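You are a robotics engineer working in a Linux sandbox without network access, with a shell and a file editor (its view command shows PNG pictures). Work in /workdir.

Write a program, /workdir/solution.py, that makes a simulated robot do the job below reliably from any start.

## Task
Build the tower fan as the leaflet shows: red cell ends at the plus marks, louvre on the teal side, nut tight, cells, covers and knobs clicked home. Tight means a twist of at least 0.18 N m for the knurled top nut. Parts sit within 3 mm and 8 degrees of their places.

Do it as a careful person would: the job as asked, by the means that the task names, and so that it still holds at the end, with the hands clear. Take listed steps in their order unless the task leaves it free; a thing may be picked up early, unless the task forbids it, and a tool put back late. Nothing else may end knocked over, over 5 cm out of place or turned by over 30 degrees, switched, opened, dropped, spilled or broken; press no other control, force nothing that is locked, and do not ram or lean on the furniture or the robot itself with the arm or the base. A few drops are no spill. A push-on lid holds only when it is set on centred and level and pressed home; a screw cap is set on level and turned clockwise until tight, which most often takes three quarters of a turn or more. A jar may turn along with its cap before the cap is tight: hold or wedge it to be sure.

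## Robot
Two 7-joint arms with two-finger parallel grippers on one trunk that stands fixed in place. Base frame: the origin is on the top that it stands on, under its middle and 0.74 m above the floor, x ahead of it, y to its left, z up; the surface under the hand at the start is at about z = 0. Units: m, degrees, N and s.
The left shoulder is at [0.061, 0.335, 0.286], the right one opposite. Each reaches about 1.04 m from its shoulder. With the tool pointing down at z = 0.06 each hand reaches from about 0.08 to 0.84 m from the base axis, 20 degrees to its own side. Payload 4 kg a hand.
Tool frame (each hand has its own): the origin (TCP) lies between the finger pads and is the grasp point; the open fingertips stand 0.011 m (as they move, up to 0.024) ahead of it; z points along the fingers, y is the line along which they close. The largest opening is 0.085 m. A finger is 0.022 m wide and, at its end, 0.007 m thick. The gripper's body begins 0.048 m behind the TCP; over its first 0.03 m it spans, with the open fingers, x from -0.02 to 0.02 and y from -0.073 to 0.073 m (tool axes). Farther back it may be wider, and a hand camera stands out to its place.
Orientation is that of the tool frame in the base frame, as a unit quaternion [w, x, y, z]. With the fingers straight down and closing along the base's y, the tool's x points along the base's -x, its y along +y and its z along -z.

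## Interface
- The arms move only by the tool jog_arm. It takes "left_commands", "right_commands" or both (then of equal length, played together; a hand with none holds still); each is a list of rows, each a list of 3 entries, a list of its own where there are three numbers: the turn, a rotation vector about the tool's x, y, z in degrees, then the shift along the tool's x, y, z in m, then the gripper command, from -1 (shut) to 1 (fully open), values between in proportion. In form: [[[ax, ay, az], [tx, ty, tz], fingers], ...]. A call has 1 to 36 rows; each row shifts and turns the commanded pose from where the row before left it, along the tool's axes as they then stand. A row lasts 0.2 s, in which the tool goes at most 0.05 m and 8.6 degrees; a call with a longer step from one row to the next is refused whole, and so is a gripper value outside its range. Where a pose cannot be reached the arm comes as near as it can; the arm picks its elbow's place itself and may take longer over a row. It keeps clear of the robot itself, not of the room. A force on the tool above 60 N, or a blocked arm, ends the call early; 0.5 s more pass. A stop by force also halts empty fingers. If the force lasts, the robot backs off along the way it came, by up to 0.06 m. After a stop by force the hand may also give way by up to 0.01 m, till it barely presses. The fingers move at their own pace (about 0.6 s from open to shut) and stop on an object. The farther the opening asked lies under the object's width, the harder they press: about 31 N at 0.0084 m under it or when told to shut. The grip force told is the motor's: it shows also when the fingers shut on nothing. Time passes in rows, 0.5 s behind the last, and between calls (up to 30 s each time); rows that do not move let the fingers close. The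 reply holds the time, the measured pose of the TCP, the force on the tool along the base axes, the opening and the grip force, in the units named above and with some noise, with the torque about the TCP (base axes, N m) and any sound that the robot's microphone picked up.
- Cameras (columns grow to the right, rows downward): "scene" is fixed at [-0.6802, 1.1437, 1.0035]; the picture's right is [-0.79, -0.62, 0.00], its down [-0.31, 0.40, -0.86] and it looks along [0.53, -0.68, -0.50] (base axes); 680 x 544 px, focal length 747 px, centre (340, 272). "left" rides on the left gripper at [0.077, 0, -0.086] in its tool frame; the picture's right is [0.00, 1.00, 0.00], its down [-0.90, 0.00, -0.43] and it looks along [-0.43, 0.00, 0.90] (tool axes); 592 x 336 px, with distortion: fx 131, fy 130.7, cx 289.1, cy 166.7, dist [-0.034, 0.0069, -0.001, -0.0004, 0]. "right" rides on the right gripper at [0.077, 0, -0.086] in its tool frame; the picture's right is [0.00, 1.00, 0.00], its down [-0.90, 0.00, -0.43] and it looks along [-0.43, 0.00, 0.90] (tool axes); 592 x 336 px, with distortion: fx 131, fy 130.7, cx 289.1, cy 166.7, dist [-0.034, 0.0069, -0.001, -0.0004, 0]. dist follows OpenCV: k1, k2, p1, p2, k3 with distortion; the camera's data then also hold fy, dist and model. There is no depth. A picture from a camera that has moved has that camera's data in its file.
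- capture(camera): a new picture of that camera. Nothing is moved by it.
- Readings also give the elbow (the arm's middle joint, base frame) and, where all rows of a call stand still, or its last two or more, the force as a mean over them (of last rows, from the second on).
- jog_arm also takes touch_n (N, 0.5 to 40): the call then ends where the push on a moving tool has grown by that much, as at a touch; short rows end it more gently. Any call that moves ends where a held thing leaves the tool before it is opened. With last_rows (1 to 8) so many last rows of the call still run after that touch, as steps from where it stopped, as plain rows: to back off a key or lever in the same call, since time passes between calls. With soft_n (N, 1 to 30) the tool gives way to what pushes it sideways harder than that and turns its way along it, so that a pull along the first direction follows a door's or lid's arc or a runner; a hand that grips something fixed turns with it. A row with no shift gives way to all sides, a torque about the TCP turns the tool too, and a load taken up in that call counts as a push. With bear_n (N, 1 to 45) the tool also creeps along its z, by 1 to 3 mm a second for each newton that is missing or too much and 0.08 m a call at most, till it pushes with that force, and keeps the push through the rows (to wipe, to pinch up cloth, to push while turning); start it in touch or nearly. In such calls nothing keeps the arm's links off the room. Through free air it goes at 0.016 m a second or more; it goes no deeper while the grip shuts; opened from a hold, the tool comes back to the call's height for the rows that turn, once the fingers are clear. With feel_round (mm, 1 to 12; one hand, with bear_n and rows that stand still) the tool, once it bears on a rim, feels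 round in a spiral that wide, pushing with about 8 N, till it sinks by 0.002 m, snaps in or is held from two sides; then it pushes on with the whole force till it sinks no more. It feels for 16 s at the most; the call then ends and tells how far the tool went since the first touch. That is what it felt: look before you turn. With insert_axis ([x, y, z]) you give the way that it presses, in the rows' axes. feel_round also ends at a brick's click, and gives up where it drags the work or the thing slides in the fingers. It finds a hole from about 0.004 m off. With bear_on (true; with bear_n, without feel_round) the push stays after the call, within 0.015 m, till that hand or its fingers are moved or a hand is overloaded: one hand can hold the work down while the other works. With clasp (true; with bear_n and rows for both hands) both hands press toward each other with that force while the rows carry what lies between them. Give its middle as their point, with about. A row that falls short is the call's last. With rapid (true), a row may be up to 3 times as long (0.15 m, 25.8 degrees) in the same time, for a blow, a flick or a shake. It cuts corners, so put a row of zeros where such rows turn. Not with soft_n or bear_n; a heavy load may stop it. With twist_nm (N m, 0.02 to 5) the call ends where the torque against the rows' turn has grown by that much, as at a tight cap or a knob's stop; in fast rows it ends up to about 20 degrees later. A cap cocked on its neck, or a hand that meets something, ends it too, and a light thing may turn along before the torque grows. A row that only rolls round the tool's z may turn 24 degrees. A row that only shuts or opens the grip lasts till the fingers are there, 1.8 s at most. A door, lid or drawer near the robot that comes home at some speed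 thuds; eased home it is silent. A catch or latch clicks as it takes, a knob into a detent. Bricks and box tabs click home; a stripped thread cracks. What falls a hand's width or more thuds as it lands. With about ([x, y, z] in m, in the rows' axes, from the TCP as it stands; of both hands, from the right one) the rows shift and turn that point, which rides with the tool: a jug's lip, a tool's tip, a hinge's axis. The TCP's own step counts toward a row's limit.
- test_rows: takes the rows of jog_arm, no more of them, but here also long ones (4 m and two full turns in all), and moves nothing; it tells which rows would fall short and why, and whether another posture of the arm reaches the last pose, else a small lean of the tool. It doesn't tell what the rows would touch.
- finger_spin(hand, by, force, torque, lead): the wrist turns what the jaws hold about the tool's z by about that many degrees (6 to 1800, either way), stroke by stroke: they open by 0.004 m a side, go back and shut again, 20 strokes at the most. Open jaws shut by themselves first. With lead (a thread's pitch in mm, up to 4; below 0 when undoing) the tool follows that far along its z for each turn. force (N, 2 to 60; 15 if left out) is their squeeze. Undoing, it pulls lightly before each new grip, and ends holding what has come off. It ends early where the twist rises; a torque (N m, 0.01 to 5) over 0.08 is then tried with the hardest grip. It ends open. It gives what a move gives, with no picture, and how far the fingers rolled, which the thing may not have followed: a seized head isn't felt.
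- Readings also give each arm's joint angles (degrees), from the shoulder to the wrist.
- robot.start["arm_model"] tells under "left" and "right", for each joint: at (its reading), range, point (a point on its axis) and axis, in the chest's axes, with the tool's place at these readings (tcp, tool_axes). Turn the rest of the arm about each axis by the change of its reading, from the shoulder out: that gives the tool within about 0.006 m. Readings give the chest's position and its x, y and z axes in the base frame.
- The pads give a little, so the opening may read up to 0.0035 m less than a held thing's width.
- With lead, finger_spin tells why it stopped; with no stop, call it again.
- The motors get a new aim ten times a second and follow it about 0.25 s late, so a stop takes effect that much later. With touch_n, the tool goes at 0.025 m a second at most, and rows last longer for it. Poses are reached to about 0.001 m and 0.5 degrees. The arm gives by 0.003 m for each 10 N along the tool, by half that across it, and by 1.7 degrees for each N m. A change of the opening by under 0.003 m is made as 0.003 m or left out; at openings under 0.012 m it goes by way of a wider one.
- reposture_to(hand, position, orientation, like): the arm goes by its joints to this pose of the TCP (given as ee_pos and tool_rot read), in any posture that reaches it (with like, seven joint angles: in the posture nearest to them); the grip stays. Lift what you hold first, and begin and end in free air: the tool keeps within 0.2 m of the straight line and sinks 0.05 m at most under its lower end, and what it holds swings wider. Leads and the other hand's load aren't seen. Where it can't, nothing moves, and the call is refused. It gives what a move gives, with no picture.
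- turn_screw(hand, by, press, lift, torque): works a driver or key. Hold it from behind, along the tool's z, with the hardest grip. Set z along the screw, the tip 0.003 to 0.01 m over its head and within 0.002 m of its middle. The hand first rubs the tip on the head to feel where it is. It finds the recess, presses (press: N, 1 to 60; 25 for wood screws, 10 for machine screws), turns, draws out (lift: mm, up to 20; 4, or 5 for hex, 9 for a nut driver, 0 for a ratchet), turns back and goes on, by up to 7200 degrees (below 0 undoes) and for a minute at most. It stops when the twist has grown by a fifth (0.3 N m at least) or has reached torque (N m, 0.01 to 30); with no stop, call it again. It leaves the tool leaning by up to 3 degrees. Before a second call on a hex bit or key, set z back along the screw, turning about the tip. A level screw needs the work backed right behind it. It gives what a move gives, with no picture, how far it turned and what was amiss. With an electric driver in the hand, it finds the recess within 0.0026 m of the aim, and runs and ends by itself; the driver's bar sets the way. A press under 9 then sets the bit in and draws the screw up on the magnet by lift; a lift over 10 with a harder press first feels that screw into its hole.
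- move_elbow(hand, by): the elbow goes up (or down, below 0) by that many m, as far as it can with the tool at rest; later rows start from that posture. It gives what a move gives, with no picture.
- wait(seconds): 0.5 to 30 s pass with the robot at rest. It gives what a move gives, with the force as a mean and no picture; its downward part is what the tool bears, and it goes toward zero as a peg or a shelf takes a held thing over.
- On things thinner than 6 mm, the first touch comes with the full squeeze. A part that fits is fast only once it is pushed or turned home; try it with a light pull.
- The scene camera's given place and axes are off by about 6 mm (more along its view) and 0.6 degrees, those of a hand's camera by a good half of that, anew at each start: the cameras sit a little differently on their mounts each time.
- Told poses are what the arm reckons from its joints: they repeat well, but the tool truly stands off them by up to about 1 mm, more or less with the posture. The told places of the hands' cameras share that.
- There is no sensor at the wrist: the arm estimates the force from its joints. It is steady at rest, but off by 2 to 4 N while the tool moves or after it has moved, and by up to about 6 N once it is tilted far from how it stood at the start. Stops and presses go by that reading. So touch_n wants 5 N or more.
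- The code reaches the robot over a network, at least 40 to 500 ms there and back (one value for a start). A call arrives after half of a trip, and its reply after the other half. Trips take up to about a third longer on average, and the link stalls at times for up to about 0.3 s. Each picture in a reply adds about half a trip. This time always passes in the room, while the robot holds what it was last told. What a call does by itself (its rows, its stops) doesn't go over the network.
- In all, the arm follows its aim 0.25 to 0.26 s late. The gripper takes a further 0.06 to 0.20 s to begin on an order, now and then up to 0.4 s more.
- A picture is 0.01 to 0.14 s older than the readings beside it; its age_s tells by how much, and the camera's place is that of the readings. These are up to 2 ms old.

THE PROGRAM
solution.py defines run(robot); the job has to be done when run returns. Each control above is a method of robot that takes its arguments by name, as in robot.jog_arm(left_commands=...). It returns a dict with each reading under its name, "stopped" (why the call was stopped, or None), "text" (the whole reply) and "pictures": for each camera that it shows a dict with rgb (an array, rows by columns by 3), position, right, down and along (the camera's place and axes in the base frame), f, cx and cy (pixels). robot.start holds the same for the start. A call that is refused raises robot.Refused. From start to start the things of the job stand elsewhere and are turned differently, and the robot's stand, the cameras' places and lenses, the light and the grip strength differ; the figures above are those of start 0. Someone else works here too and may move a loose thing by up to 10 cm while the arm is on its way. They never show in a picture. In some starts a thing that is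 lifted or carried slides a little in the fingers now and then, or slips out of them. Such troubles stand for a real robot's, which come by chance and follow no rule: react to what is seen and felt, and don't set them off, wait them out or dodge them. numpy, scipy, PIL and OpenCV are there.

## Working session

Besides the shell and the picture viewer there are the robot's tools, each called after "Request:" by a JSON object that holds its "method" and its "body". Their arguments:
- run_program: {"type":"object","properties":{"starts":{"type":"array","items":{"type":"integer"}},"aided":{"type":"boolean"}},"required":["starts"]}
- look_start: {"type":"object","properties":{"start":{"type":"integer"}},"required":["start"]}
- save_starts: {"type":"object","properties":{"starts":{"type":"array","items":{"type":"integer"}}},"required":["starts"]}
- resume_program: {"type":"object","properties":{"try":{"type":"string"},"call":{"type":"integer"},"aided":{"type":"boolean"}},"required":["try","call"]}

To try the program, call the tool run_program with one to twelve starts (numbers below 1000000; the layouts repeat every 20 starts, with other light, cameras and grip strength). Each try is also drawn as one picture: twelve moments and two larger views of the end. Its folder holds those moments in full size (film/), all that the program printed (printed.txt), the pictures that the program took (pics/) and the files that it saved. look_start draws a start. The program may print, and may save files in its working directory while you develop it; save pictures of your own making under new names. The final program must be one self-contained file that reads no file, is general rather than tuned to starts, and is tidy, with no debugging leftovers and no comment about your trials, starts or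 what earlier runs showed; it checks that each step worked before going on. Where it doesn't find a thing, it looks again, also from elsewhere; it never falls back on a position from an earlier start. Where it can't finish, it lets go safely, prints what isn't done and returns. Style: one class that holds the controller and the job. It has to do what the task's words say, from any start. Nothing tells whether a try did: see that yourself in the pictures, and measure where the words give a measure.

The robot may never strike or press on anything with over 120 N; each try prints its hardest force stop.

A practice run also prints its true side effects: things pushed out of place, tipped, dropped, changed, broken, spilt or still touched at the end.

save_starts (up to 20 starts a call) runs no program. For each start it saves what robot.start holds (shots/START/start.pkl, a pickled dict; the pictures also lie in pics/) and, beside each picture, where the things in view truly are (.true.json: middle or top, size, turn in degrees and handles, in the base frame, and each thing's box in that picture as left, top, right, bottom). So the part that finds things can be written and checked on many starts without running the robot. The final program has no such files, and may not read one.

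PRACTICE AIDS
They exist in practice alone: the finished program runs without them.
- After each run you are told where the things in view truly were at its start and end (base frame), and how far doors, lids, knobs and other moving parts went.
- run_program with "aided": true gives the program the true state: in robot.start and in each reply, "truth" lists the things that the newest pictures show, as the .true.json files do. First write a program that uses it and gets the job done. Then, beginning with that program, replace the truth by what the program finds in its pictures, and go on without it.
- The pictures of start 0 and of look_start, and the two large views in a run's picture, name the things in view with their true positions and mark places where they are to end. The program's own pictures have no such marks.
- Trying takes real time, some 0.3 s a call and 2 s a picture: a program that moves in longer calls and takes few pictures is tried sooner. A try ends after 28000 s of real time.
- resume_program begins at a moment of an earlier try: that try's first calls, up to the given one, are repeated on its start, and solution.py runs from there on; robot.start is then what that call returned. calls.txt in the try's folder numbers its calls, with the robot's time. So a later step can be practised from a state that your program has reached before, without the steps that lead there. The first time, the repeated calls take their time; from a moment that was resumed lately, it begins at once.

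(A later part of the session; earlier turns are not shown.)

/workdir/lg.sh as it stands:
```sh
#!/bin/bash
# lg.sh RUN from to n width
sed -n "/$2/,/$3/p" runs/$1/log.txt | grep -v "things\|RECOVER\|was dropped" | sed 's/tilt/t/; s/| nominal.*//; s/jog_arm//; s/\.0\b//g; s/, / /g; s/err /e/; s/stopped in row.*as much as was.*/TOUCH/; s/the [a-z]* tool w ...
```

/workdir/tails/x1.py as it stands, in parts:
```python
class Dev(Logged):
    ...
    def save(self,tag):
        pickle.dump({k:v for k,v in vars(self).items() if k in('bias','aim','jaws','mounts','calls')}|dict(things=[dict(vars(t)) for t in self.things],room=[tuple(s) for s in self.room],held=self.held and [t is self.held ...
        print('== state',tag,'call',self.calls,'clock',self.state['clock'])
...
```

Request:
{"method": "resume_program", "body": {"try": "020_start110", "call": 403, "aided": true}}

```text
start 110: the program ran to its end; ended at 774 s after 12 calls; force stops 0; side effects: none; picture: runs/022_start110/film.png
truly, at the start (base frame, m): tower base middle [0.196, 0.023, 0.076], turned -28.0 degrees; ring motor middle [0.111, -0.216, 0.009], turned 176.0 degrees; top plate middle [0.214, -0.206, 0.011], turned 156.0 degrees; impeller drum middle [0.384, 0.079, 0.016], turned -66.0 degrees; impeller drum middle [0.148, 0.322, 0.016], turned -127.0 degrees; impeller drum middle [0.063, 0.225, 0.016], turned -145.0 degrees; grooved side middle [0.303, -0.307, 0.065], turned 117.0 degrees; grooved side middle [0.326, -0.351, 0.065], turned -63.0 degrees; slatted louvre middle [0.344, -0.433, 0.065], turned -63.0 degrees; intake mesh middle [0.387, -0.411, 0.065], turned -63.0 degrees; knurled top nut middle [0.051, -0.244, 0.01], turned -90.0 degrees; tower cell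 middle [-0.002, 0.177, 0.009], turned -63.0 degrees; cell cover middle [0.154, 0.231, 0.011], turned 111.0 degrees; fluted knob middle [0.159, -0.338, 0.007], turned -34.0 degrees; tower cell middle [0.253, 0.175, 0.009], turned -95.0 degrees; cell cover middle [0.197, 0.407, 0.011], turned 166.0 degrees
truly, at the end (base frame, m): tower base middle [0.197, 0.023, 0.076], turned -28.0 degrees; ring motor middle [0.197, 0.023, 0.023], turned 75.0 degrees; top plate middle [0.214, -0.206, 0.011], turned 156.0 degrees; impeller drum middle [0.197, 0.023, 0.048], turned -16.0 degrees; impeller drum middle [0.197, 0.023, 0.08], turned -109.0 degrees; impeller drum middle [0.197, 0.023, 0.112], turned -82.0 degrees; grooved side middle [0.123, 0.061, 0.02], turned -28.0 degrees; grooved side middle [0.222, 0.01, 0.073], turned -28.0 degrees; slatted louvre middle [0.159, -0.056, 0.025], turned -27.0 degrees; intake mesh middle [0.145, 0.151, 0.002], turned 99.0 degrees; knurled top nut middle [0.051, -0.244, 0.01], turned -90.0 degrees; cell cover middle [0.218, 0.064, 0.025], turned 153.0 degrees; fluted knob middle [0.159, -0.338, 0.007], turned -34.0 degrees; tower cell middle [0.175, -0.018, 0.023], turned -27.0 degrees; cell cover middle [0.175, -0.018, 0.025], turned 153.0 degrees; fluted knob middle [0.172, -0.445, 0.007], turned -178.0 degrees
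```

```bash
cd /workdir && cat runs/022_start110/log.txt; python - <<'E'
from PIL import Image
im=Image.new('RGB',(1200,800))
for i in range(6): im.paste(Image.open(f'runs/022_start110/q{i}.png').crop((230,110,350,230)).resize((400,400),Image.LANCZOS),(i%3*400,i//3*400))
im.save('v/a.png')
E
```

```text
{'right_ee_pos': [0.2057, 0.0452, 0.2881], 'right_tool_rot': [-0.022, 0.968, -0.229, -0.098], 'right_contact_force': [1.7, 0.5, 0.9], 'right_torque': [-0.04, 0.27, 0.0], 'right_gripper_width': 0.0, 'right_grasp_force': 18.1, 'right_elbow': [0.1231, -0.2451, 0.6931]} 762.3
[('grooved ', [0.123, 0.061, 0.02], 105), ('grooved ', [0.222, 0.01, 0.073], 0), ('slatted ', [0.159, -0.056, 0.025], 114), ('intake m', [0.145, 0.151, 0.002], 90)]
[0.2071, 0.0446, 0.2944] 0.0 17.8 [1.5, 1.1, -0.2]
[('grooved ', [0.123, 0.061, 0.02], 105), ('grooved ', [0.222, 0.01, 0.073], 0), ('slatted ', [0.159, -0.056, 0.025], 114), ('intake m', [0.145, 0.151, 0.002], 90)]
[0.2084, 0.0441, 0.3028] 0.0 17.8 [0.8, 0.7, -0.4]
[('grooved ', [0.123, 0.061, 0.02], 105), ('grooved ', [0.222, 0.01, 0.073], 0), ('slatted ', [0.159, -0.056, 0.025], 114), ('intake m', [0.145, 0.151, 0.002], 90)]
[0.2109, 0.0421, 0.3144] 0.0 18.1 [0.6, 0.9, 0.2]
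[('grooved ', [0.123, 0.061, 0.02], 105), ('grooved ', [0.222, 0.01, 0.073], 0), ('slatted ', [0.159, -0.056, 0.025], 114), ('intake m', [0.145, 0.151, 0.002], 90)]
[0.2133, 0.0413, 0.3298] 0.0 18.2 [1.4, 0.2, 0.1]
[('grooved ', [0.123, 0.061, 0.02], 105), ('grooved ', [0.222, 0.01, 0.073], 0), ('slatted ', [0.159, -0.056, 0.025], 114), ('intake m', [0.145, 0.151, 0.002], 90)]
[0.2169, 0.0395, 0.3469] 0.0 18.1 [0.7, 0.0, -0.3]
[('grooved ', [0.123, 0.061, 0.02], 105), ('grooved ', [0.222, 0.01, 0.073], 0), ('slatted ', [0.159, -0.056, 0.025], 114), ('intake m', [0.145, 0.151, 0.002], 90)]
[0.22, 0.0382, 0.3679] 0.0 18.2 [1.1, -0.1, -0.2]
```

View /workdir/v/a.png

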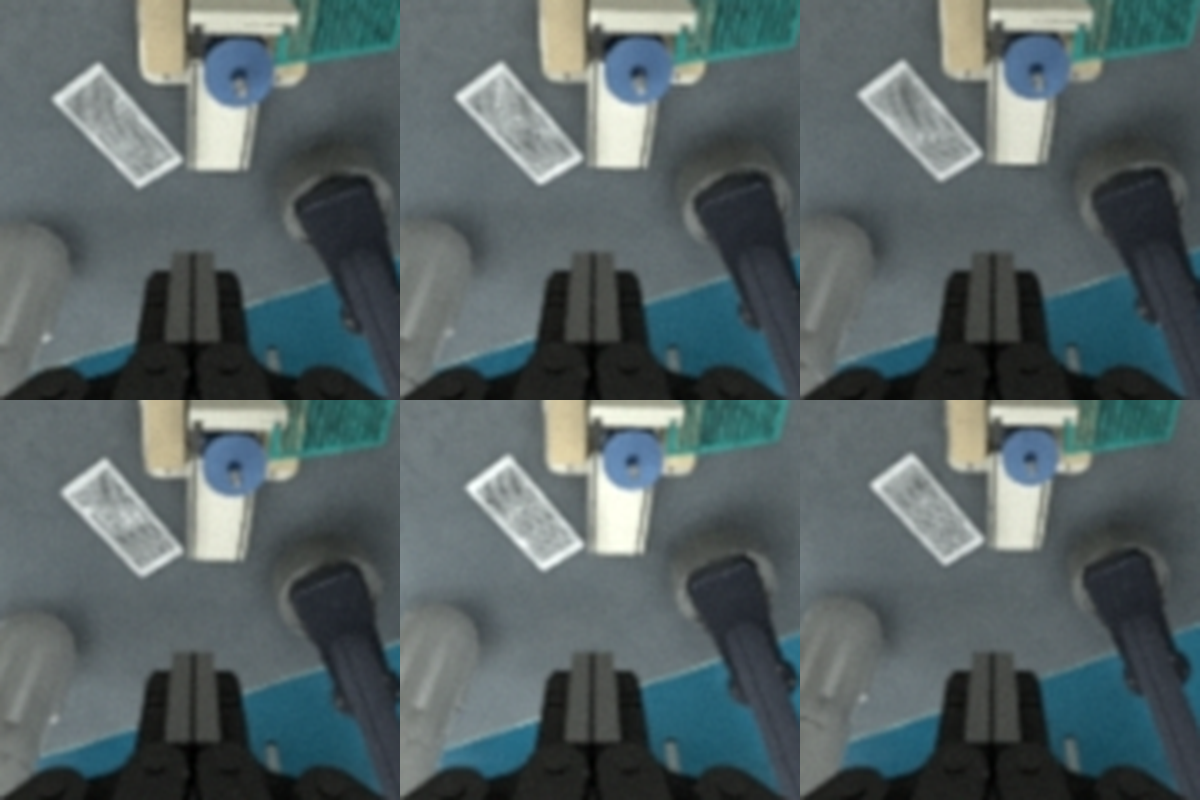

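```bash
cd /workdir && ./lg.sh 020_start125 "== nut" "END" 60 210; grep -h -A3 "  home" runs/0{18,19,20}*/log.txt | grep -c hold
```

```text
== nut call 459 clock 939.3 cpu 54
  BRING_OUT 459 [([253 -373 10] 0)]
nut: the right hand fell short
  BRING_OUT 508 [([253 -372 10] 0)]
  aim 511 nut [0.59] [0.73] moved [0.7 0.1 -0] e[0.3 -1.3 -0] yaw 0 t 0/0
  grasp right pitch -24 / -24 [253 -372 10] w 24 40 cost 1.7
  # 520  touch_n: 7 [277.2 -134.4 29.2] z 10.2 F [0.8 -0.4 1.6] Tz 0.07 w 0.0253 |  TOUCH
  aim 524 nut [0.52] [0.69] moved [1.5 -0.2 0] e[0.5 -1.2 0] yaw 0 t 0/0
  set down nut [271 -135 10] e[0.5 -1.2 0] yaw 0 t 0/0
  aim 530 nut [0.59] [0.73] moved [-1.1 1.5 0] e[-0.6 0.3 0] yaw 0 t 0/0
  grasp left pitch 0 / 0 [270 -134 10] w 25 41 cost 0.5
  hold 538 [0.79 0.81] 0.58 moved [-0 0.4 -0.7] [-0.1 0 -0] e[-1.8 0.4 -0.3] yaw 0 t 0.1/1 
  tower 538 0.68 moved [-0.3 0.3 -0.5] e[-1 0.2 0] yaw 0.4 t 0/0
  hold 541 [0.68 0.72] 0.5 moved [-0 0.4 -0.8] [-0.1 0 -0] e[-2 0.8 -0.2] yaw 0 t 0.5/0 
  tower 541 0.69 moved [-0.4 0.8 -0.1] e[-1.4 1 -0] yaw 0.3 t 0/0
  home 149.5
  # 543   [160.3 14.1 191.5] z 169 F [1 -1.7 -0.4] Tz 0.04 w 0.0249 | 
  # 544  touch_n: 8 [160.1 14.1 178.1] z 155.6 F [1.1 -1.1 -0.6] Tz 0 w 0.0249 |  TOUCH
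  hold 545 [0.3 0.44 0.48] 0.22 moved [1.6 0.8 -4.2] [-0.3 -1.5 -0] e[-0.8 -0.5 3] yaw 0 t 1.7/0 
  # 546   [159.4 15.9 191.4] z 172.3 F [2.2 -2.2 0] Tz -0.06 w 0.0249 | 
  # 547  touch_n: 8 [160.4 14.7 178.4] z 159.3 F [2.9 -1 1.3] Tz -0.03 w 0.0249 |  TOUCH
  # 548  bear_n: 12 feel_round: 4 [153.5 20.4 180.3] z 161.2 F [8.9 -1.6 8.7] Tz -0.01 w 0.0249 |  went: [-0.0069 0.0057 0.0022]
  # 549  touch_n: 8 [157.3 19.5 178.5] z 159.4 F [5.1 0.2 0.7] Tz -0.03 w 0.0249 |  TOUCH
  hold 550 [0.47 0.5 0.5] 0.36 moved [-0.1 0.1 -0.7] [-0.2 -0 -0] e[-1.8 -1.1 2.9] yaw 0 t 0.7/1 
  # 551   [159.6 12 192] z 173.4 F [1.4 -1.5 -8.8] Tz -0.07 w 0.0249 | 
  # 552  touch_n: 8 [159.9 12 177.6] z 159 F [4.2 -0.1 -7.3] Tz -0.03 w 0.0249 |  TOUCH
  # 553  bear_n: 12 feel_round: 4 [162.7 10.3 181.4] z 162.8 F [-0.7 1.2 -0.1] Tz -0.01 w 0.0253 |  went: [0.0024 -0.0016 0.004]
  # 554  touch_n: 8 [163.4 10.5 180.1] z 161.5 F [1.8 0.1 -8.3] Tz -0.04 w 0.0249 |  TOUCH
  hold 555 [0.37 0.36 0.37] 0.28 moved [-0 -0.2 -0] [-0.1 -0.1 -0] e[-0.8 -0.5 2.2] yaw 0 t 1.3/3 
  # 556   [159.4 17.6 191.5] z 172.6 F [2.8 0.7 -7.5] Tz -0.16 w 0.0253 | 
  # 557  touch_n: 8 [158.8 17.7 180.3] z 161.4 F [1.2 -1.3 -7.8] Tz -0.09 w 0.0249 |  TOUCH
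  # 558  bear_n: 12 feel_round: 4 [161.6 18.1 181.8] z 162.9 F [-4.5 0 0.5] Tz 0.06 w 0.0253 |  went: [0.0038 0.0014 0.0022]
  # 559  touch_n: 8 [161.8 18.5 181] z 162.1 F [1.4 -0.3 -8.9] Tz 0.07 w 0.0253 |  TOUCH
  hold 560 [0.41 0.42 0.42] 0.32 moved [-0.4 -0.1 0] [-0.1 -0 -0] e[-1.1 -0.4 2.1] yaw 0 t 1.9/3 
  # 561   [161.5 11.1 191.2] z 172.3 F [1.5 0.5 -9.2] Tz -0.04 w 0.0249 | 
  # 562  touch_n: 8 [161.1 11.1 179.6] z 160.7 F [0.5 1 -9.2] Tz -0.15 w 0.0249 |  TOUCH
  # 563  bear_n: 12 feel_round: 4 [164 11.4 181.8] z 162.9 F [-5.7 -0.2 1] Tz -0.06 w 0.0253 |  went: [0.0036 0.0013 0.0025]
  # 564  touch_n: 8 [163.2 11 180.8] z 161.9 F [1.3 1.2 -7.9] Tz -0.07 w 0.0253 |  TOUCH
  hold 565 [0.42 0.42 0.42] 0.32 moved [-0.4 -0.1 -0.2] [-0.1 -0 -0] e[-0.5 -0.6 1.6] yaw 0 t 2/3 
nut: the nut does not go in
  hold 570 [0.41 0.42 0.42] 0.31 moved [-0.4 -0.1 -0.2] [-0.1 0 -0] e[-1.3 -1.2 2.5] yaw 0 t 0.3/1 
  tower 570 0.22 moved [0 0 0] e[0.6 -1 -37] yaw -16.7 t 0/1
nut: the base is not where it was
  hold 575 [0.41 0.4 0.4] 0.31 moved [-0.4 -0 -0.2] [-0.1 0 -0] e[-1.4 -1.1 2.4] yaw 0 t 0.1/0 
  tower 575 0.23 moved [0 0 0] e[-1.4 -1 -36] yaw -17.7 t 0/0
nut: the base is not where it was
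  # 580   [347.9 -46.8 164.4] z 145.5 F [0.2 1.6 -6.3] Tz -0.14 w 0.0249 |  stops so far: 1 the hardest at 65 N stopped in row 5 (left hand): the force on the tool passed its limit at 65 N (the readings are fro
nut: the left hand was stopped: stopped in row 5 (left hand): the force on the tool passed its limit at 65 N (the readings are from after the stop); the commanded pose is now the measured one
  # 585   [346.9 -57.5 164] z 145.1 F [-1 2.3 -3.7] Tz -0.16 w 0.0249 |  stops so far: 2 the hardest at 68 N stopped in row 5 (left hand): the force on the tool passed its limit at 68 N (the readings are from a
nut: the left hand was stopped: stopped in row 5 (left hand): the force on the tool passed its limit at 68 N (the readings are from after the stop); the commanded pose is now the measured one
  # 590   [317 -89.1 164.2] z 145.3 F [2.4 -3.4 -8.6] Tz 0.01 w 0.0249 |  stops so far: 3 the hardest at 88 N stopped in row 5 (left hand): the force on the tool passed its limit at 88 N (the readings are from 
nut: the left hand was stopped: stopped in row 5 (left hand): the force on the tool passed its limit at 88 N (the readings are from after the stop); the commanded pose is now the measured one
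  # 595   [303.4 -119 164.1] z 145.2 F [0.2 2.9 -4.2] Tz -0.08 w 0.0249 |  stops so far: 4 the hardest at 88 N stopped in row 5 (left hand): the force on the tool passed its limit at 67 N (the readings are from
nut: the left hand was stopped: stopped in row 5 (left hand): the force on the tool passed its limit at 67 N (the readings are from after the stop); the commanded pose is now the measured one
  # 600   [346.4 -87.9 164] z 145.1 F [2.3 1.2 -4.1] Tz -0.05 w 0.0249 |  stops so far: 5 the hardest at 88 N stopped in row 5 (left hand): the force on the tool passed its limit at 80 N (the readings are from 
nut: the left hand was stopped: stopped in row 5 (left hand): the force on the tool passed its limit at 80 N (the readings are from after the stop); the commanded pose is now the measured one
  # 605   [346.6 -89.1 164.1] z 145.2 F [-0.9 2.9 -4.3] Tz -0.06 w 0.0249 |  stops so far: 6 the hardest at 88 N stopped in row 5 (left hand): the force on the tool passed its limit at 68 N (the readings are fr
nut: the left hand was stopped: stopped in row 5 (left hand): the force on the tool passed its limit at 68 N (the readings are from after the stop); the commanded pose is now the measured one
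  # 610   [272.2 -133.8 164.3] z 145.4 F [-0.1 4 -3.6] Tz -0.27 w 0.0249 |  stops so far: 7 the hardest at 88 N stopped in row 5 (left hand): the force on the tool passed its limit at 68 N (the readings are fro
nut: the left hand was stopped: stopped in row 5 (left hand): the force on the tool passed its limit at 68 N (the readings are from after the stop); the commanded pose is now the measured one
374
```

```bash
cd /workdir && ./lg.sh 020_start112 "== louvre" "== mesh" 40 170; ./lg.sh 020_start122 "== first cover" "== second cover" 70 150 "tower"
```

```text
== louvre call 372 clock 709.5 cpu 47
  rack 375 0.72 moved [1.4 -0.6 0.5] 
  aim 375 louvre [0.72 0.64] [] moved [0.4 -0.7 0.3] e[0.2 -1.1 -0.1] yaw -1.2 t 3/3
  grasp left pitch -3 / 0 [297 -273 65] w 55 71 cost 0.7
  hold 383 [0.71 0.71] 0.63 moved [-0.5 -0.2 0.5] [0.8 0.5 -0.6] e[0.9 -1.2 -0.9] yaw -0.5 t 0.9/1 
  tower 383 0.58 moved [0.3 -0.2 -0.2] e[1.2 -1.7 -0.4] yaw 0.8 t 0/0
  hold 386 [0.69 0.71] 0.61 moved [-0.5 -0.1 0.7] [0.7 0.7 -0.7] e[-0 -1.9 -0.9] yaw -0.8 t 0.2/0 
  tower 386 0.67 moved [-0.7 0.3 0.3] e[0.5 -1.4 -0.1] yaw 0.3 t 0/0
  home 72.4
  # 388   [273.5 53.3 254.5] z 196 F [-0.1 -1.7 1.2] Tz -0.09 w 0.0548 |  head pan t: [8.4 67.7]
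  # 389  touch_n: 8 [272.8 52.1 161.1] z 102.6 F [0.8 -0.9 0.4] Tz -0.02 w 0.0548 |  head pan t: [8.4 67.7]
  hold 390 [0.61 0.66] 0.47 moved [4.6 3.2 0.7] [-1.5 6.7 -1.2] e[6.6 -2 -1.3] yaw -0.2 t 6.4/0 
louvre: the louvre has tipped in the fingers
  hold 395 [0.42 0.45 0.43] 0.37 moved [-0.5 -1.6 0.4] [0.8 -0.9 -0.3] e[5.1 -1.1 -1.8] yaw 0.6 t 1/6 
  tower 395 0.65 moved [-0.2 0.3 -0.2] e[0.3 -1.1 -0.3] yaw -0 t 0/0
  hold 398 [0.46 0.47 0.48] 0.41 moved [-0.3 -1.5 0.2] [0.6 -0.7 -0.4] e[5.3 -1.3 -1.6] yaw 0.2 t 0.1/6 
  tower 398 0.66 moved [0.8 -0.3 -0.1] e[1.1 -1.4 -0.3] yaw 0.3 t 0/0
  home 72.2
  # 400   [272.6 56.6 255.2] z 196.4 F [1.2 -2.2 0.1] Tz -0.01 w 0.0548 |  head pan t: [8.4 67.7]
  # 401  touch_n: 8 [273.5 55.6 247.2] z 188.4 F [0.5 -1.1 3] Tz 0.02 w 0.0548 |  head pan t: [8.4 67.7] TOUCH
  # 402  bear_n: 12 feel_round: 4 [274.2 56.5 247.5] z 188.7 F [-0.1 -2 8.9] Tz 0.03 w 0.0548 |  went: [0.0009 0.0009 0.0005] head pan t: [8.4 67.7]
  # 403  touch_n: 8 [273.9 57.4 246.8] z 188 F [0.3 -2.6 2.4] Tz -0.04 w 0.0552 |  head pan t: [8.4 67.7] TOUCH
  hold 404 [0.45 0.46 0.45] 0.4 moved [1.9 -1 -0.3] [0.4 1.3 -0.5] e[8.6 -1.3 -1.9] yaw 1.1 t 1.9/7 
  # 405   [274.8 52.5 255.2] z 196.5 F [-0.6 -0.8 -0.4] Tz -0.16 w 0.0552 |  head pan t: [8.4 67.7]
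  # 406  touch_n: 8 [275.3 52 246.4] z 187.7 F [0.9 -1.1 2.7] Tz -0.12 w 0.0552 |  head pan t: [8.4 67.7] TOUCH
  # 407  bear_n: 12 feel_round: 4 [276 51.2 245.8] z 187.1 F [-0.9 -2.3 8.9] Tz -0.1 w 0.0552 |  went: [0.0005 -0.0008 -0.0001] head pan t: [8.4 67.7]
  # 408  touch_n: 8 [275.8 51.5 246] z 187.3 F [0.5 -0.6 1.6] Tz -0.19 w 0.0552 |  head pan t: [8.4 67.7] TOUCH
  hold 409 [0.46 0.51 0.51] 0.41 moved [-0.4 -1.7 0.2] [0.9 -0.4 -0.5] e[5.9 -0.4 -1.7] yaw 1.2 t 0.7/6 
  # 410   [271.5 57.5 254.7] z 196 F [-0.1 -1.5 -0.4] Tz -0.05 w 0.0552 |  head pan t: [8.4 67.7]
  # 411  touch_n: 8 [272.1 57.1 246.4] z 187.7 F [1.3 -0.4 1.5] Tz -0.15 w 0.0552 |  head pan t: [8.4 67.7] TOUCH
  # 412  bear_n: 12 feel_round: 4 [271.2 57.8 246.5] z 187.8 F [0.4 -2.1 7.3] Tz -0.06 w 0.0552 |  went: [-0.0009 0.0003 0.0001] head pan t: [8.4 67.7]
  # 413  touch_n: 8 [271.6 57.9 246.4] z 187.7 F [1.1 -1.5 3] Tz -0.13 w 0.0552 |  head pan t: [8.4 67.7] TOUCH
  hold 414 [0.45 0.45 0.44] 0.4 moved [2.9 -0.7 -0.8] [0.3 2.9 -0.5] e[9.3 0.2 -1.6] yaw 0.8 t 3.5/6 
  # 415   [274.5 50.7 254.1] z 196 F [0.1 -0.5 0.4] Tz -0.04 w 0.0552 |  head pan t: [8.4 67.7]
  # 416  touch_n: 8 [275.5 50.6 247.9] z 189.8 F [1 -0.5 2.4] Tz -0.07 w 0.0552 |  head pan t: [8.4 67.7] TOUCH
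  # 417  bear_n: 12 feel_round: 4 [276.1 50.8 246.7] z 188.6 F [-0.9 -1.9 9.9] Tz -0.11 w 0.0548 |  went: [0.0006 0.0002 -0.0008] head pan t: [8.4 67.7]
  # 418  touch_n: 8 [276.3 51 246.3] z 188.2 F [0.1 -0.1 1.6] Tz -0.1 w 0.0548 |  head pan t: [8.4 67.7] TOUCH
  hold 419 [0.49 0.62] 0.44 moved [-6.3 -2.2 2.1] [0.8 -4.2 0.1] e[-0.3 -1.4 -4.8] yaw -0.2 t 3.7/7 
louvre: the louvre has tipped in the fingers
  hold 424 [0.7 0.73] 0.62 moved [-1.4 -0.4 -1.3] [0.4 -2.7 0.3] e[-1.1 -2.1 -3] yaw -0.1 t 2.6/3 
== first cover call 115 clock 257.6 cpu 38
  aim 119 cover [0.03 0.25] [0 0 0.31 0.18 0.22 0] moved [65.2 -47.6 -0] e[3.5 18.7 -0] yaw 5.1 t 0/0
  aim 125 cover [0.66] [0.63] moved [-1.1 -1.3 0] e[2.4 17.3 -0] yaw 0.4 t 0/0
  grasp left pitch -36 / -36 [241 110 11] w 29 45 cost 1.5
  hold 133 [0.39 0.3 0.31] 0.34 moved [0 -0.3 -0.4] [0.8 -0.1 1] e[18.6 -0.2 0.5] yaw -1.7 t 0.3/0 
  hold 136 [0.4 0.38 0.38] 0.35 moved [0.1 -0.3 -0.2] [0.8 0.1 1] e[18.6 -0.1 0.1] yaw -1.3 t 0.4/0 
  home 25.8
  # 138   [272.3 -153.5 70.3] z 51.2 F [1.6 -1.8 3.2] Tz 0.24 w 0.0293 | 
  # 139  touch_n: 8 [271.9 -153.8 61.5] z 42.5 F [0.5 -1.2 4.9] Tz 0.29 w 0.0293 |  TOUCH
  # 140  bear_n: 12 feel_round: 4 [271.9 -153.7 61] z 42 F [1.2 -1.7 11.2] Tz 0.13 w 0.0293 |  went: [-0.0002 0.0004 -0.0003]
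  # 141  touch_n: 8 [270.6 -153.4 61.3] z 42.3 F [0.7 -0.1 4] Tz 0.07 w 0.0293 |  TOUCH
  hold 142 [0.43 0.49 0.42] 0.38 moved [0.1 0.3 -0.4] [-0.1 -0 0.1] e[18.2 1.2 0.5] yaw 0.1 t 0.8/1 
  # 143   [269.6 -152.7 69.9] z 50.9 F [1.8 1.2 2.8] Tz -0.12 w 0.0293 | 
  # 144  touch_n: 8 [270.1 -152.9 61.5] z 42.6 F [2.3 -0.7 3.3] Tz 0.13 w 0.0293 |  TOUCH
  # 145  bear_n: 12 feel_round: 4 [270.3 -152.2 61.3] z 42.4 F [1.7 -4.1 8.9] Tz 0.15 w 0.0293 |  went: [0 0.0006 -0.0003]
  # 146  touch_n: 8 [269.5 -151.6 61.5] z 42.6 F [0.6 -0.6 5.3] Tz 0.16 w 0.0293 |  TOUCH
  hold 147 [0.42 0.49 0.51] 0.37 moved [-0.4 0.3 -0.3] [-0 -0.4 0.1] e[18.8 0.9 0.7] yaw 0.2 t 0.5/1 
  # 148   [274.6 -152.9 69.6] z 50.7 F [1.5 -1.2 2.2] Tz 0.05 w 0.0293 | 
  # 149  touch_n: 8 [274.6 -153.1 61.7] z 42.8 F [1.3 -1.3 3.7] Tz 0.13 w 0.0293 |  TOUCH
  # 150  bear_n: 12 feel_round: 4 [274.5 -152.6 61.2] z 42.4 F [3.8 -0.1 10.5] Tz -0.04 w 0.0293 |  went: [-0.0003 0.0007 -0.0004]
  # 151  touch_n: 8 [273.5 -152.5 61.6] z 42.8 F [0.7 0.1 4.2] Tz 0.08 w 0.0293 |  TOUCH
  hold 152 [0.42 0.49 0.5] 0.37 moved [-0.2 0.3 -0.2] [-0.1 -0.2 0.1] e[19.1 -0.1 0.4] yaw 0.4 t 0.4/0 
  # 153   [267.3 -153 69.4] z 50.2 F [1.7 -2.1 3] Tz 0.12 w 0.0293 | 
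  # 154  touch_n: 8 [267.2 -152.8 61.6] z 42.4 F [1.5 -0.1 3.4] Tz 0.18 w 0.0293 |  TOUCH
  # 155  bear_n: 12 feel_round: 4 [267.9 -152.8 61.4] z 42.2 F [5.1 -4.6 9.6] Tz 0.2 w 0.0293 |  went: [0.0004 0.0003 0.0001]
  # 156  touch_n: 8 [267.2 -152.2 61.5] z 42.3 F [1.6 -0.9 4.4] Tz 0.07 w 0.0293 |  TOUCH
  hold 157 [0.43 0.48 0.49] 0.38 moved [-0.3 0.2 -0.4] [-0.1 -0.5 0.1] e[18.6 0.1 0.7] yaw 0.1 t 0.7/1 
  # 158   [274.9 -151.7 69.2] z 50.3 F [1 -0.8 2.4] Tz 0.15 w 0.0293 | 
  # 159  touch_n: 8 [275 -152.8 61.5] z 42.7 F [0.7 -0.4 4.1] Tz 0.09 w 0.0293 |  TOUCH
  # 160  bear_n: 12 feel_round: 4 [275.3 -152.3 61.1] z 42.3 F [5.2 -1.3 11.2] Tz 0.04 w 0.0293 |  went: [0.0003 0.0006 -0.0003]
  # 161  touch_n: 8 [274.7 -152.1 61.2] z 42.5 F [2.9 -1.2 4.9] Tz 0.1 w 0.0293 |  TOUCH
  hold 162 [0.41 0.48 0.41] 0.36 moved [-0.2 0.2 -0.2] [0 -0.1 0.2] e[19.1 0.2 0.3] yaw -0.3 t 0.6/1 
first cover: the first cover does not go in
  hold 167 [0.38 0.36 0.33] 0.33 moved [-0.7 -0.3 -0.3] [0.7 -0.8 1] e[18.4 -0.2 0.7] yaw -1.5 t 0.5/1 
  hold 170 [0.4 0.44 0.36] 0.34 moved [-0.8 -0.1 -0.1] [0.5 -0.6 0.7] e[19.5 -0.4 -0] yaw -1.1 t 0.1/0 
  home 25.8
  # 172   [271.9 -154.3 69.1] z 50.6 F [1.6 -1.8 4] Tz 0.14 w 0.0293 | 
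  # 173  touch_n: 8 [272.2 -154.2 61.7] z 43.2 F [2.3 -1.5 4.3] Tz 0.16 w 0.0293 |  TOUCH
  # 174  bear_n: 12 feel_round: 4 [272.3 -154.3 61.5] z 43 F [3.1 -0.2 9] Tz 0.09 w 0.0293 |  went: [0.0004 0.0001 0]
  # 175  touch_n: 8 [271.3 -154.1 61.7] z 43.2 F [2.7 -0.5 4.6] Tz 0.01 w 0.0293 |  TOUCH
  hold 176 [0.41 0.42 0.4] 0.36 moved [-0.5 0.4 -0.4] [-0.2 -0.8 -0.1] e[18.7 0.3 1] yaw -0.1 t 0.7/1 
  # 177   [270.6 -152.7 69.2] z 50.4 F [3.1 -1.6 2.6] Tz 0.27 w 0.0293 | 
  # 178  touch_n: 8 [270.2 -152.5 61.9] z 43.1 F [0.2 -1 3.8] Tz 0.24 w 0.0293 |  TOUCH
  # 179  bear_n: 12 feel_round: 4 [270 -152 61.6] z 42.9 F [2.8 -3.3 9.5] Tz 0.23 w 0.0293 |  went: [-0.0002 0.0009 -0.0001]
  # 180  touch_n: 8 [268.8 -151.6 61.7] z 42.9 F [1.2 -0.9 3.2] Tz 0.04 w 0.0293 |  TOUCH
  hold 181 [0.44 0.47 0.46] 0.39 moved [0.6 0.1 -0.5] [0.2 0.1 0.3] e[17.4 -0.4 -0.6] yaw -0 t 0.9/0 
  # 182   [273.4 -152.3 69] z 49.7 F [1.6 1 4] Tz 0.09 w 0.0293 | 
  # 183  touch_n: 8 [273 -152.9 61.6] z 42.3 F [0.5 -0.8 4.5] Tz 0.15 w 0.0293 |  TOUCH
  # 184  bear_n: 12 feel_round: 4 [273.9 -153.5 61.3] z 42.1 F [0.9 -1.5 10.6] Tz -0.02 w 0.0293 |  went: [0.0004 -0.0002 -0.0004]
  # 185  touch_n: 8 [273 -152.5 61.4] z 42.2 F [2.1 0.3 4.7] Tz 0.08 w 0.0293 |  TOUCH
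  hold 186 [0.42 0.48 0.51] 0.37 moved [-0.4 0.3 -0.3] [-0.1 -0.7 0.1] e[18.7 -0.3 0.6] yaw 0.4 t 0.3/0 
  # 187   [268.4 -151.7 68.7] z 49.8 F [1.9 -0.5 3.4] Tz 0.1 w 0.0293 | 
  # 188  touch_n: 8 [268.2 -152.3 61.7] z 42.9 F [-1.1 -1.8 3.6] Tz 0.21 w 0.0293 |  TOUCH
  # 189  bear_n: 12 feel_round: 4 [268.6 -151.8 61.5] z 42.7 F [2.6 -0.8 9.1] Tz -0.14 w 0.0293 |  went: [0.0001 0.0006 -0.0001]
  # 190  touch_n: 8 [267.7 -151 61.6] z 42.7 F [0.6 0.2 5.6] Tz -0.03 w 0.0293 |  TOUCH
  hold 191 [0.44 0.46 0.46] 0.38 moved [0.4 0.1 -0.3] [0.2 0 0.3] e[18.2 -0.1 -0.8] yaw -0.1 t 0.9/0 
  # 192   [276.1 -152.6 69.2] z 49.8 F [0.1 -0.2 2.5] Tz -0.14 w 0.0293 | 
  # 193  touch_n: 8 [275.8 -152.9 61.9] z 42.5 F [1.8 -1.6 4.9] Tz 0.01 w 0.0293 |  TOUCH
  # 194  bear_n: 12 feel_round: 4 [275.1 -152.5 61.2] z 41.9 F [2.2 -2.3 11.3] Tz 0.1 w 0.0293 |  went: [-0.0005 0.0005 -0.0002]
  # 195  touch_n: 8 [274.9 -151.5 61.4] z 42.1 F [0.8 -2.4 3.7] Tz 0.33 w 0.0293 |  TOUCH
  hold 196 [0.42 0.5 0.42] 0.36 moved [-0.5 0.3 -0.2] [-0.1 -0.6 0] e[18.4 -0.4 0.4] yaw 0.2 t 0.3/0 
first cover: the first cover does not go in
  hold 201 [0.38 0.36 0.36] 0.33 moved [-1.3 -0.4 -0.1] [0.9 -1 1] e[19.3 -0.8 0.1] yaw -1 t 0.2/0 
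  hold 204 [0.41 0.44 0.43] 0.36 moved [-0.5 -0.1 -0.4] [0.5 -0.8 0.6] e[18.6 0 0.3] yaw -1 t 0.2/0 
  home 25.8
  # 206   [272.5 -154 69.1] z 50.2 F [0 -1.8 2.8] Tz 0.1 w 0.0293 | 
  # 207  touch_n: 8 [273 -153.7 61.5] z 42.7 F [0.3 -1.2 4.7] Tz 0.13 w 0.0293 |  TOUCH
  # 208  bear_n: 12 feel_round: 4 [273.8 -153.6 61.1] z 42.4 F [3.9 -1.4 10.1] Tz 0.04 w 0.0293 |  went: [0.0008 0.0002 -0.0003]
  # 209  touch_n: 8 [273.4 -154 61.1] z 42.4 F [1 -2 3.2] Tz 0.36 w 0.0293 |  TOUCH
  hold 210 [0.41 0.49 0.4] 0.36 moved [-0.6 0.4 -0.2] [-0.2 -0.7 -0.2] e[19.1 0.2 0.3] yaw -0.2 t 0.7/1 
```

```bash
cd /workdir && cat src/e_edges.py | sed -n 60,232p; cat v1.py; cat off.py
```

```text
        beside = offset - sight * np.clip(offset @ sight / (sight @ sight), 0, 1)
        if np.linalg.norm(beside) > spread + np.linalg.norm(solid.half):
            continue
        start, way = (points - solid.pose[:3, 3]) @ solid.pose[:3, :3], rays @ solid.pose[:3, :3] + 1e-12
        half = solid.half - 0.4 * MM
        if solid.radius < solid.half[0] - 1e-9:
            half = half - np.array([0.3, 0.3, 0]) * solid.radius
        ends = np.sort([(-half - start) / way, (half - start) / way], axis=0)
        enter, leave = ends[0].max(1).clip(0), ends[1].min(1).clip(None, 1)
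        crossed = enter < leave
        if solid.radius >= solid.half[0] - 1e-9:
            nearest = (-(start * way)[:, :2].sum(1) / (way * way)[:, :2].sum(1)).clip(enter, leave)
            crossed &= np.linalg.norm((start + nearest[:, None] * way)[:, :2], axis=1) < half[0]
        result |= crossed
    if beads is not None:
        toward = unit(-rays)
        along = (toward @ (beads[:, :3] - eye).T).clip(0, np.linalg.norm(rays, axis=1)[:, None])
        squared = ((beads[:, :3] - eye) ** 2).sum(1) - 2 * along * (toward @ (beads[:, :3] - eye).T) + along ** 2
        result |= (squared < beads[:, 3] ** 2).any(1)
    return result


def perimeter(solid, spacing):
    """Points round a solid's cross-section, and their outward normals."""
    corners = (solid.half[:2] - solid.radius) * np.array([[1, 1], [-1, 1], [-1, -1], [1, -1]])
    points, normals = [], []
    for k, corner in enumerate(corners):
        count = max(3, int(np.ceil(1.57 * solid.radius / spacing))) if solid.radius else 0
        angles = (k + (np.arange(count) + 0.5) / max(count, 1)) * np.pi / 2
        arc = np.column_stack([np.cos(angles), np.sin(angles)])
        side = corners[(k + 1) % 4] - corner
        count = int(np.ceil(np.linalg.norm(side) / spacing - 1e-6))
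        normal = np.array([-np.sin(k * np.pi / 2), np.cos(k * np.pi / 2)])
        points += [corner + solid.radius * arc,
                   corner + solid.radius * normal + np.outer((np.arange(count) + 0.5) / max(count, 1), side)]
        normals += [arc, np.tile(normal, (count, 1))]
    return np.vstack(points), np.vstack(normals)


def outline(solid, eye, spacing):
    """Points on the edges of a solid that face an eye, their tangents, and which of them are on its silhouette."""
    eye = apply(inverse(solid.pose), eye)
    ring, normals = perimeter(solid, spacing)
    facing = ((eye[:2] - ring) * normals).sum(1) > 0
    rows = []
    for sign in (1, -1):
        lid = sign * eye[2] > solid.half[2]
        height = np.full(len(ring), sign * solid.half[2])
        rows.append(np.column_stack([ring, height, -normals[:, 1], normals[:, 0], 0 * height, facing != lid])
                    [facing | lid])
    count = int(np.ceil(2 * solid.half[2] / spacing))
    heights = ((np.arange(count) + 0.5) / count * 2 - 1) * solid.half[2]
    turning = facing != np.roll(facing, -1)
    sharp = facing & ((normals * np.roll(normals, -1, 0)).sum(1) < 0.5)
    for k in np.flatnonzero(turning | sharp):
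        between = normals[k] + normals[(k + 1) % len(ring)]
        centre = np.sign(between) * (solid.half[:2] - solid.radius)
        away = eye[:2] - centre
        share = min(solid.radius / np.linalg.norm(away), 1)
        across = np.array([-away[1], away[0]]) * np.sqrt(1 - share ** 2)
        x, y = centre + solid.radius * unit(share * away + across * np.sign(across @ between))
        rows.append(np.array([(x, y, z, 0, 0, 1, turning[k]) for z in heights]))
    rows = np.vstack(rows)
    return apply(solid.pose, rows[:, :3]), rows[:, 3:6] @ solid.pose[:3, :3].T, rows[:, 6] > 0


def visible_outline(view, solids, others, spacing=2.0):
    """The edge points of solids that a view can show, about `spacing` pixels apart."""
    eye = view.pose[:3, 3]
    spacing *= np.linalg.norm(solids[0].pose[:3, 3] - eye) / view.lens[0]
    points, tangents, rim = map(np.concatenate, zip(*(outline(solid, eye, spacing) for solid in solids)))
    keep = in_picture(view, project(view, points))
    keep[keep] = ~hidden(points[keep], eye, solids + others + view.solids, view.beads)
    return points[keep], tangents[keep], rim[keep]


def measure(view, solids, others, reach):
    """The picture's contrast across each visible edge point of the solids, up to `reach` pixels from it."""
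    points, tangents, rim = visible_outline(view, solids, others)
    pixels = project(view, points)
    slopes = np.stack([project(view, points + 1e-4 * axis) - pixels for axis in np.eye(3)], -1) / 1e-4
    along = unit((slopes @ tangents[..., None])[..., 0])
    across = along[:, ::-1] * (1, -1)
    offsets = np.arange(-np.ceil(reach) - 1, np.ceil(reach) + 1.1, 0.5)
    lines = pixels[:, None] + offsets[:, None] * across[:, None]
    profile = sum(sample(view.image, lines + shift * along[:, None]) for shift in (-0.8, 0, 0.8)) / 3
    slope = gaussian_filter1d(profile, 1.0, axis=1, order=1, mode="nearest") * 2
    grey = slope.mean(2, keepdims=True)
    slope = np.sqrt(grey[..., 0] ** 2 + 2 * ((slope - grey) ** 2).mean(2))
    before, after = np.roll(slope, 1, 1), np.roll(slope, -1, 1)
    is_peak = (slope > before) & (slope >= after) & (np.abs(offsets) < offsets[-1] - 0.7)
    peaks = np.where(is_peak, offsets + 0.25 * (after - before) / (2 * slope - before - after + 1e-6), 99.0)
    return Edges(points, (across[:, None] @ slopes)[:, 0], rim, offsets, slope ** 2 / (slope ** 2 + 7.0 ** 2), peaks)


def leverage(edges, pivot):
    """By how many pixels each edge point moves across its edge for a twist in the pivot's axes."""
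    turn = np.cross(edges.points - pivot[:3, 3], edges.pull)
    return np.hstack([edges.pull @ pivot[:3, :3], turn @ pivot[:3, :3]])


def nearest_peaks(edges, expected, window):
    """For each edge point the likeliest contrast peak near its expected offset, and how much that counts."""
    weights = edges.strength * np.exp(-0.5 * ((edges.peaks - expected[:, None]) / window) ** 2)
    best = (np.arange(len(weights)), weights.argmax(1))
    return edges.peaks[best], weights[best] * np.where(edges.rim, 1.0, 0.5)


def merits(edges, offsets):
    """How well each set of offsets (sets x points) lies on contrast peaks."""
    closeness = np.exp(-0.5 * ((edges.peaks[:, None] - edges.offsets[:, None]) / 0.8) ** 2)
    table = (edges.strength[:, None] * closeness).max(2) * np.where(edges.rim, 1.0, 0.5)[:, None]
    index = np.rint(2 * (offsets - edges.offsets[0])).astype(int).clip(0, len(edges.offsets) - 1)
    return table[np.arange(len(table)), index].sum(1)


def settle(edge_sets, levers, start, sigma, prior):
    """The parameters, from `start` on, that bring the edge points onto peaks; `prior` and `sigma` hold them."""
    values = start
    for window in (1.3, 1.0, 0.7, 0.6):
        normal, right = np.eye(len(sigma)), prior / sigma
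        for edges, lever in zip(edge_sets, levers):
            peaks, weights = nearest_peaks(edges, lever @ values, window)
            weighted = (lever * sigma).T * weights / 0.6 ** 2
            normal, right = normal + weighted @ (lever * sigma), right + weighted @ peaks
        values = np.linalg.solve(normal, right) * sigma
    return values


def fit_shape(views, solids, pose, spread, others=(), pivot=None, rounds=2):
    """Fits solids at about `pose` to the pictures' edges.

    `spread` is how far it may be off along and about the pivot's axes (mm and degrees).
    """
    sigma = np.r_[np.multiply(spread[:3], MM), np.radians(spread[3:])] + 1e-7
    pivot = frame(pose[:3, 3]) if pivot is None else pivot
    in_pivot, total = inverse(pivot) @ pose, np.zeros(6)
    size = max(np.linalg.norm(apply(in_pivot, s.pose[:3, 3])) + np.linalg.norm(s.half) for s in solids)
    slack = 2 * max(sigma[:3].max(), size * sigma[3:].max())
    for attempt in range(rounds):
        reaches = [2 if attempt else min(2 + slack * v.lens[0] / gap(v.pose, pose)[0], 14) for v in views]
        edge_sets = [measure(view, posed(pose, solids), list(others), reach) for view, reach in zip(views, reaches)]
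        levers = [leverage(edges, twisted(pivot, total)) for edges in edge_sets]
        twist = np.zeros(6)
        if not attempt:
            merit = sum(merits(edges, (DRAWS * sigma) @ lever.T) for edges, lever in zip(edge_sets, levers))
            twist = DRAWS[np.argmax(merit - 0.4 * ((DRAWS * (sigma > 1e-6)) ** 2).sum(1))] * sigma
        twist = settle(edge_sets, levers, twist, sigma, -total)
        total = total + twist
        pose = twisted(pivot, total) @ in_pivot
    found = np.concatenate([nearest_peaks(e, lever @ twist, 0.7)[1][e.rim] for e, lever in zip(edge_sets, levers)])
    return Fit(pose, float(found.sum() / (len(found) + 3)), float(found.sum() / (len(found) + 19)))


def fit_mount(views, solids, pose, others=()):
    """A hand camera's offset on its mount and the pose of an upright thing, from several views of that thing."""
    sigma = np.r_[3 * MM, 3 * MM, 6 * MM, np.radians([0.35] * 3), np.full(2, 10 * MM), np.radians(3)]
    total = np.zeros(9)
    for attempt in range(5):
        views = [view._replace(pose=twisted(view.told, total[:6])) for view in views]
        edge_sets = [measure(view, posed(pose, solids), list(others), 2 if attempt else 9) for view in views]
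        levers = [np.hstack([-leverage(edges, view.pose), leverage(edges, frame(pose[:3, 3]))[:, [0, 1, 5]]])
                  for edges, view in zip(edge_sets, views)]
        change = np.zeros(9)
        if not attempt:
            draws = np.random.default_rng(2).normal(size=(6000, 9)) * sigma * np.r_[[0.7] * 6, [0.3] * 3]
            change = draws[np.argmax(sum(merits(e, draws @ lever.T) for e, lever in zip(edge_sets, levers)))]
        change = settle(edge_sets, levers, change, sigma, -total)
        total += change
        pose = shifted(frame(pose[:3, 3], spin(EZ, np.degrees(change[8])) @ pose[:3, :3]), np.r_[change[6:8], 0])
    support = [nearest_peaks(e, lever @ change, 0.7)[1][e.rim].sum() / (e.rim.sum() + 1)
               for e, lever in zip(edge_sets, levers)]
    return total[:6], pose, sorted(support)[1]
exec(open('/workdir/off.py').read())
# v1.py size zoom files... : crops round the base/held part, with the model
size,zoom=int(sys.argv[1]),int(sys.argv[2]); ims=[]
for f in sys.argv[3:]:
    f,_,c=f.partition('@'); s,v,d=robot_from(glob.glob('runs/'+f+'*')[0])
    c=np.array(eval(c))*MM if c else apply(s.base.pose,[0,0,.02])
    ims.append(draw(v,[],c,size,zoom))
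tile(ims,min(int(os.environ.get('C',4)),len(ims)),'v/a.png')
import sys,time,pickle,glob,os
for f in sorted(glob.glob('/workdir/src/[a-j]_*.py')): exec(compile(open(f).read(),f,'exec'))
from PIL import Image
from dev import tile
NAMES={'tower base':'base','ring motor':'motor','top plate':'plate','impeller drum':'drum','grooved side':'side','slatted louvre':'louvre','intake mesh':'mesh','knurled top nut':'nut','tower cell':'cell','cell cover':'cover','fluted knob':'knob','slotted block':'rack'}
def R(a,n=1,k=1000): return (np.asarray(a)*k).round(n).tolist()
def loadv(f,mounts=None):
    d=pickle.load(open(f,'rb')); h=d['hand']; rd=d['read']; S=list(MAST)
    for o in HANDS: S+=arm_solids(Arm(*d['arms'][o][:5],[]),np.radians(rd[o+'_joint angles']))[:3 if o==h else None]
    m=mounts[h] if mounts else d['mount']
    return make_view(h,d,m,rd[h+'_gripper_width'],S),d
def truths(d):
    t=d['truth']; t=t['things'] if isinstance(t,dict) else t
    return [SimpleNamespace(kind=NAMES[u['name']],t=u,pose=standing(*u['centre'][:2],u['centre'][2]-(0.076 if 'base' in u['name'] else 0),u['yaw'])) for u in t if u['name'] in NAMES]
def draw(view,sets,centre=None,size=50,zoom=4,others=()):
    c=project(view,centre if centre is not None else sets[0][0].pose[:3,3]); x0,y0=int(c[0]-size),int(c[1]-size)
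    M=np.array([[zoom,0,(-x0+.5)*zoom-.5],[0,zoom,(-y0+.5)*zoom-.5]],float)
    im=cv2.warpAffine(view.image,M,(2*size*zoom,)*2,flags=cv2.INTER_CUBIC).clip(0,255).astype(np.uint8)
    for S,col in zip(sets,[(255,0,255),(255,255,0),(0,255,255)]*9):
        p,_,rim=visible_outline(view,S,list(others))
        for q,r in zip(project(view,p)@M[:,:2].T+M[:,2],rim): cv2.circle(im,(int(q[0]*16),int(q[1]*16)),12 if r else 6,col,-1,cv2.LINE_AA,4)
    return im
def cal(run,tags=('spin',)):
    V=[loadv(f,{h:np.zeros(6) for h in HANDS}) for f in sorted(glob.glob(run+'/cap*.pkl')) if any(t in f for t in tags)]
    out={}
    for h in HANDS:
        vs=[v for v,d in V if v.hand==h]; b=[t for v,d in V if v.hand==h for t in truths(d) if t.kind=='base'][-1]
        B=KINDS['base'].solids
        m,p,s=fit_mount(vs,B,b.pose,posed(b.pose,KINDS['base'].extras)); out[h]=(m,p,s,b.pose)
    return out

def mounts(run):
    f=run+'/mounts.pk'
    if not os.path.exists(f): o=cal(run,('spin','survey') if '010' in run or '009' in run else ('survey','take_base')); pickle.dump({h:o[h][0] for h in HANDS},open(f,'wb'))
    return pickle.load(open(f,'rb'))
def alltruth(V):
    out=[]
    for v,d in V:
        for t in truths(d):
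            if not any(u.kind==t.kind and gap(u.pose,t.pose)[0]<0.004 for u in out): out.append(t)
    return out

def robot_from(f):
    """FanBuilder with the state stored in a capture."""
    src=''.join(open(g).read() for g in sorted(glob.glob('/workdir/src/[k-y]_*.py')))
    if 'FanBuilder' not in globals(): exec(compile(src,'cls','exec'),globals())
    d=pickle.load(open(f,'rb')); s=FanBuilder.__new__(FanBuilder); s.state=d.get('read'); s.arms={h:Arm(*a[:5],[]) for h,a in d['arms'].items()}
    s.things=[Thing(k,p,h,e) for k,p,h,e in d['things']]
    for t in s.things: t.host=None if t.host is None else s.things[t.host]
    for t,n in zip(s.things,d.get('steps',[])): t.step=next((x for x in STEPS if x.name==n),None)
    s.base=next((t for t in s.things if t.kind=='base'),None); s.room=[Solid(*r) for r in d['room']]; s.walls_seen=d['walls_seen']
    s.held=d['held'] and SimpleNamespace(**dict(d['held'],part=s.things[d['held']['part']]))
    for k in ('bias','aim','jaws','mounts','last_seen'): setattr(s,k,dict(d.get(k,{})))
    s.rng=np.random.default_rng(0); s.rests={h:s.rest_posture(h) for h in HANDS}
    if 'hand' not in d: return s,None,d
    s.robot=SimpleNamespace(capture=lambda camera:dict(pictures={camera:d}))
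    return s,s.look(d['hand']),d
```

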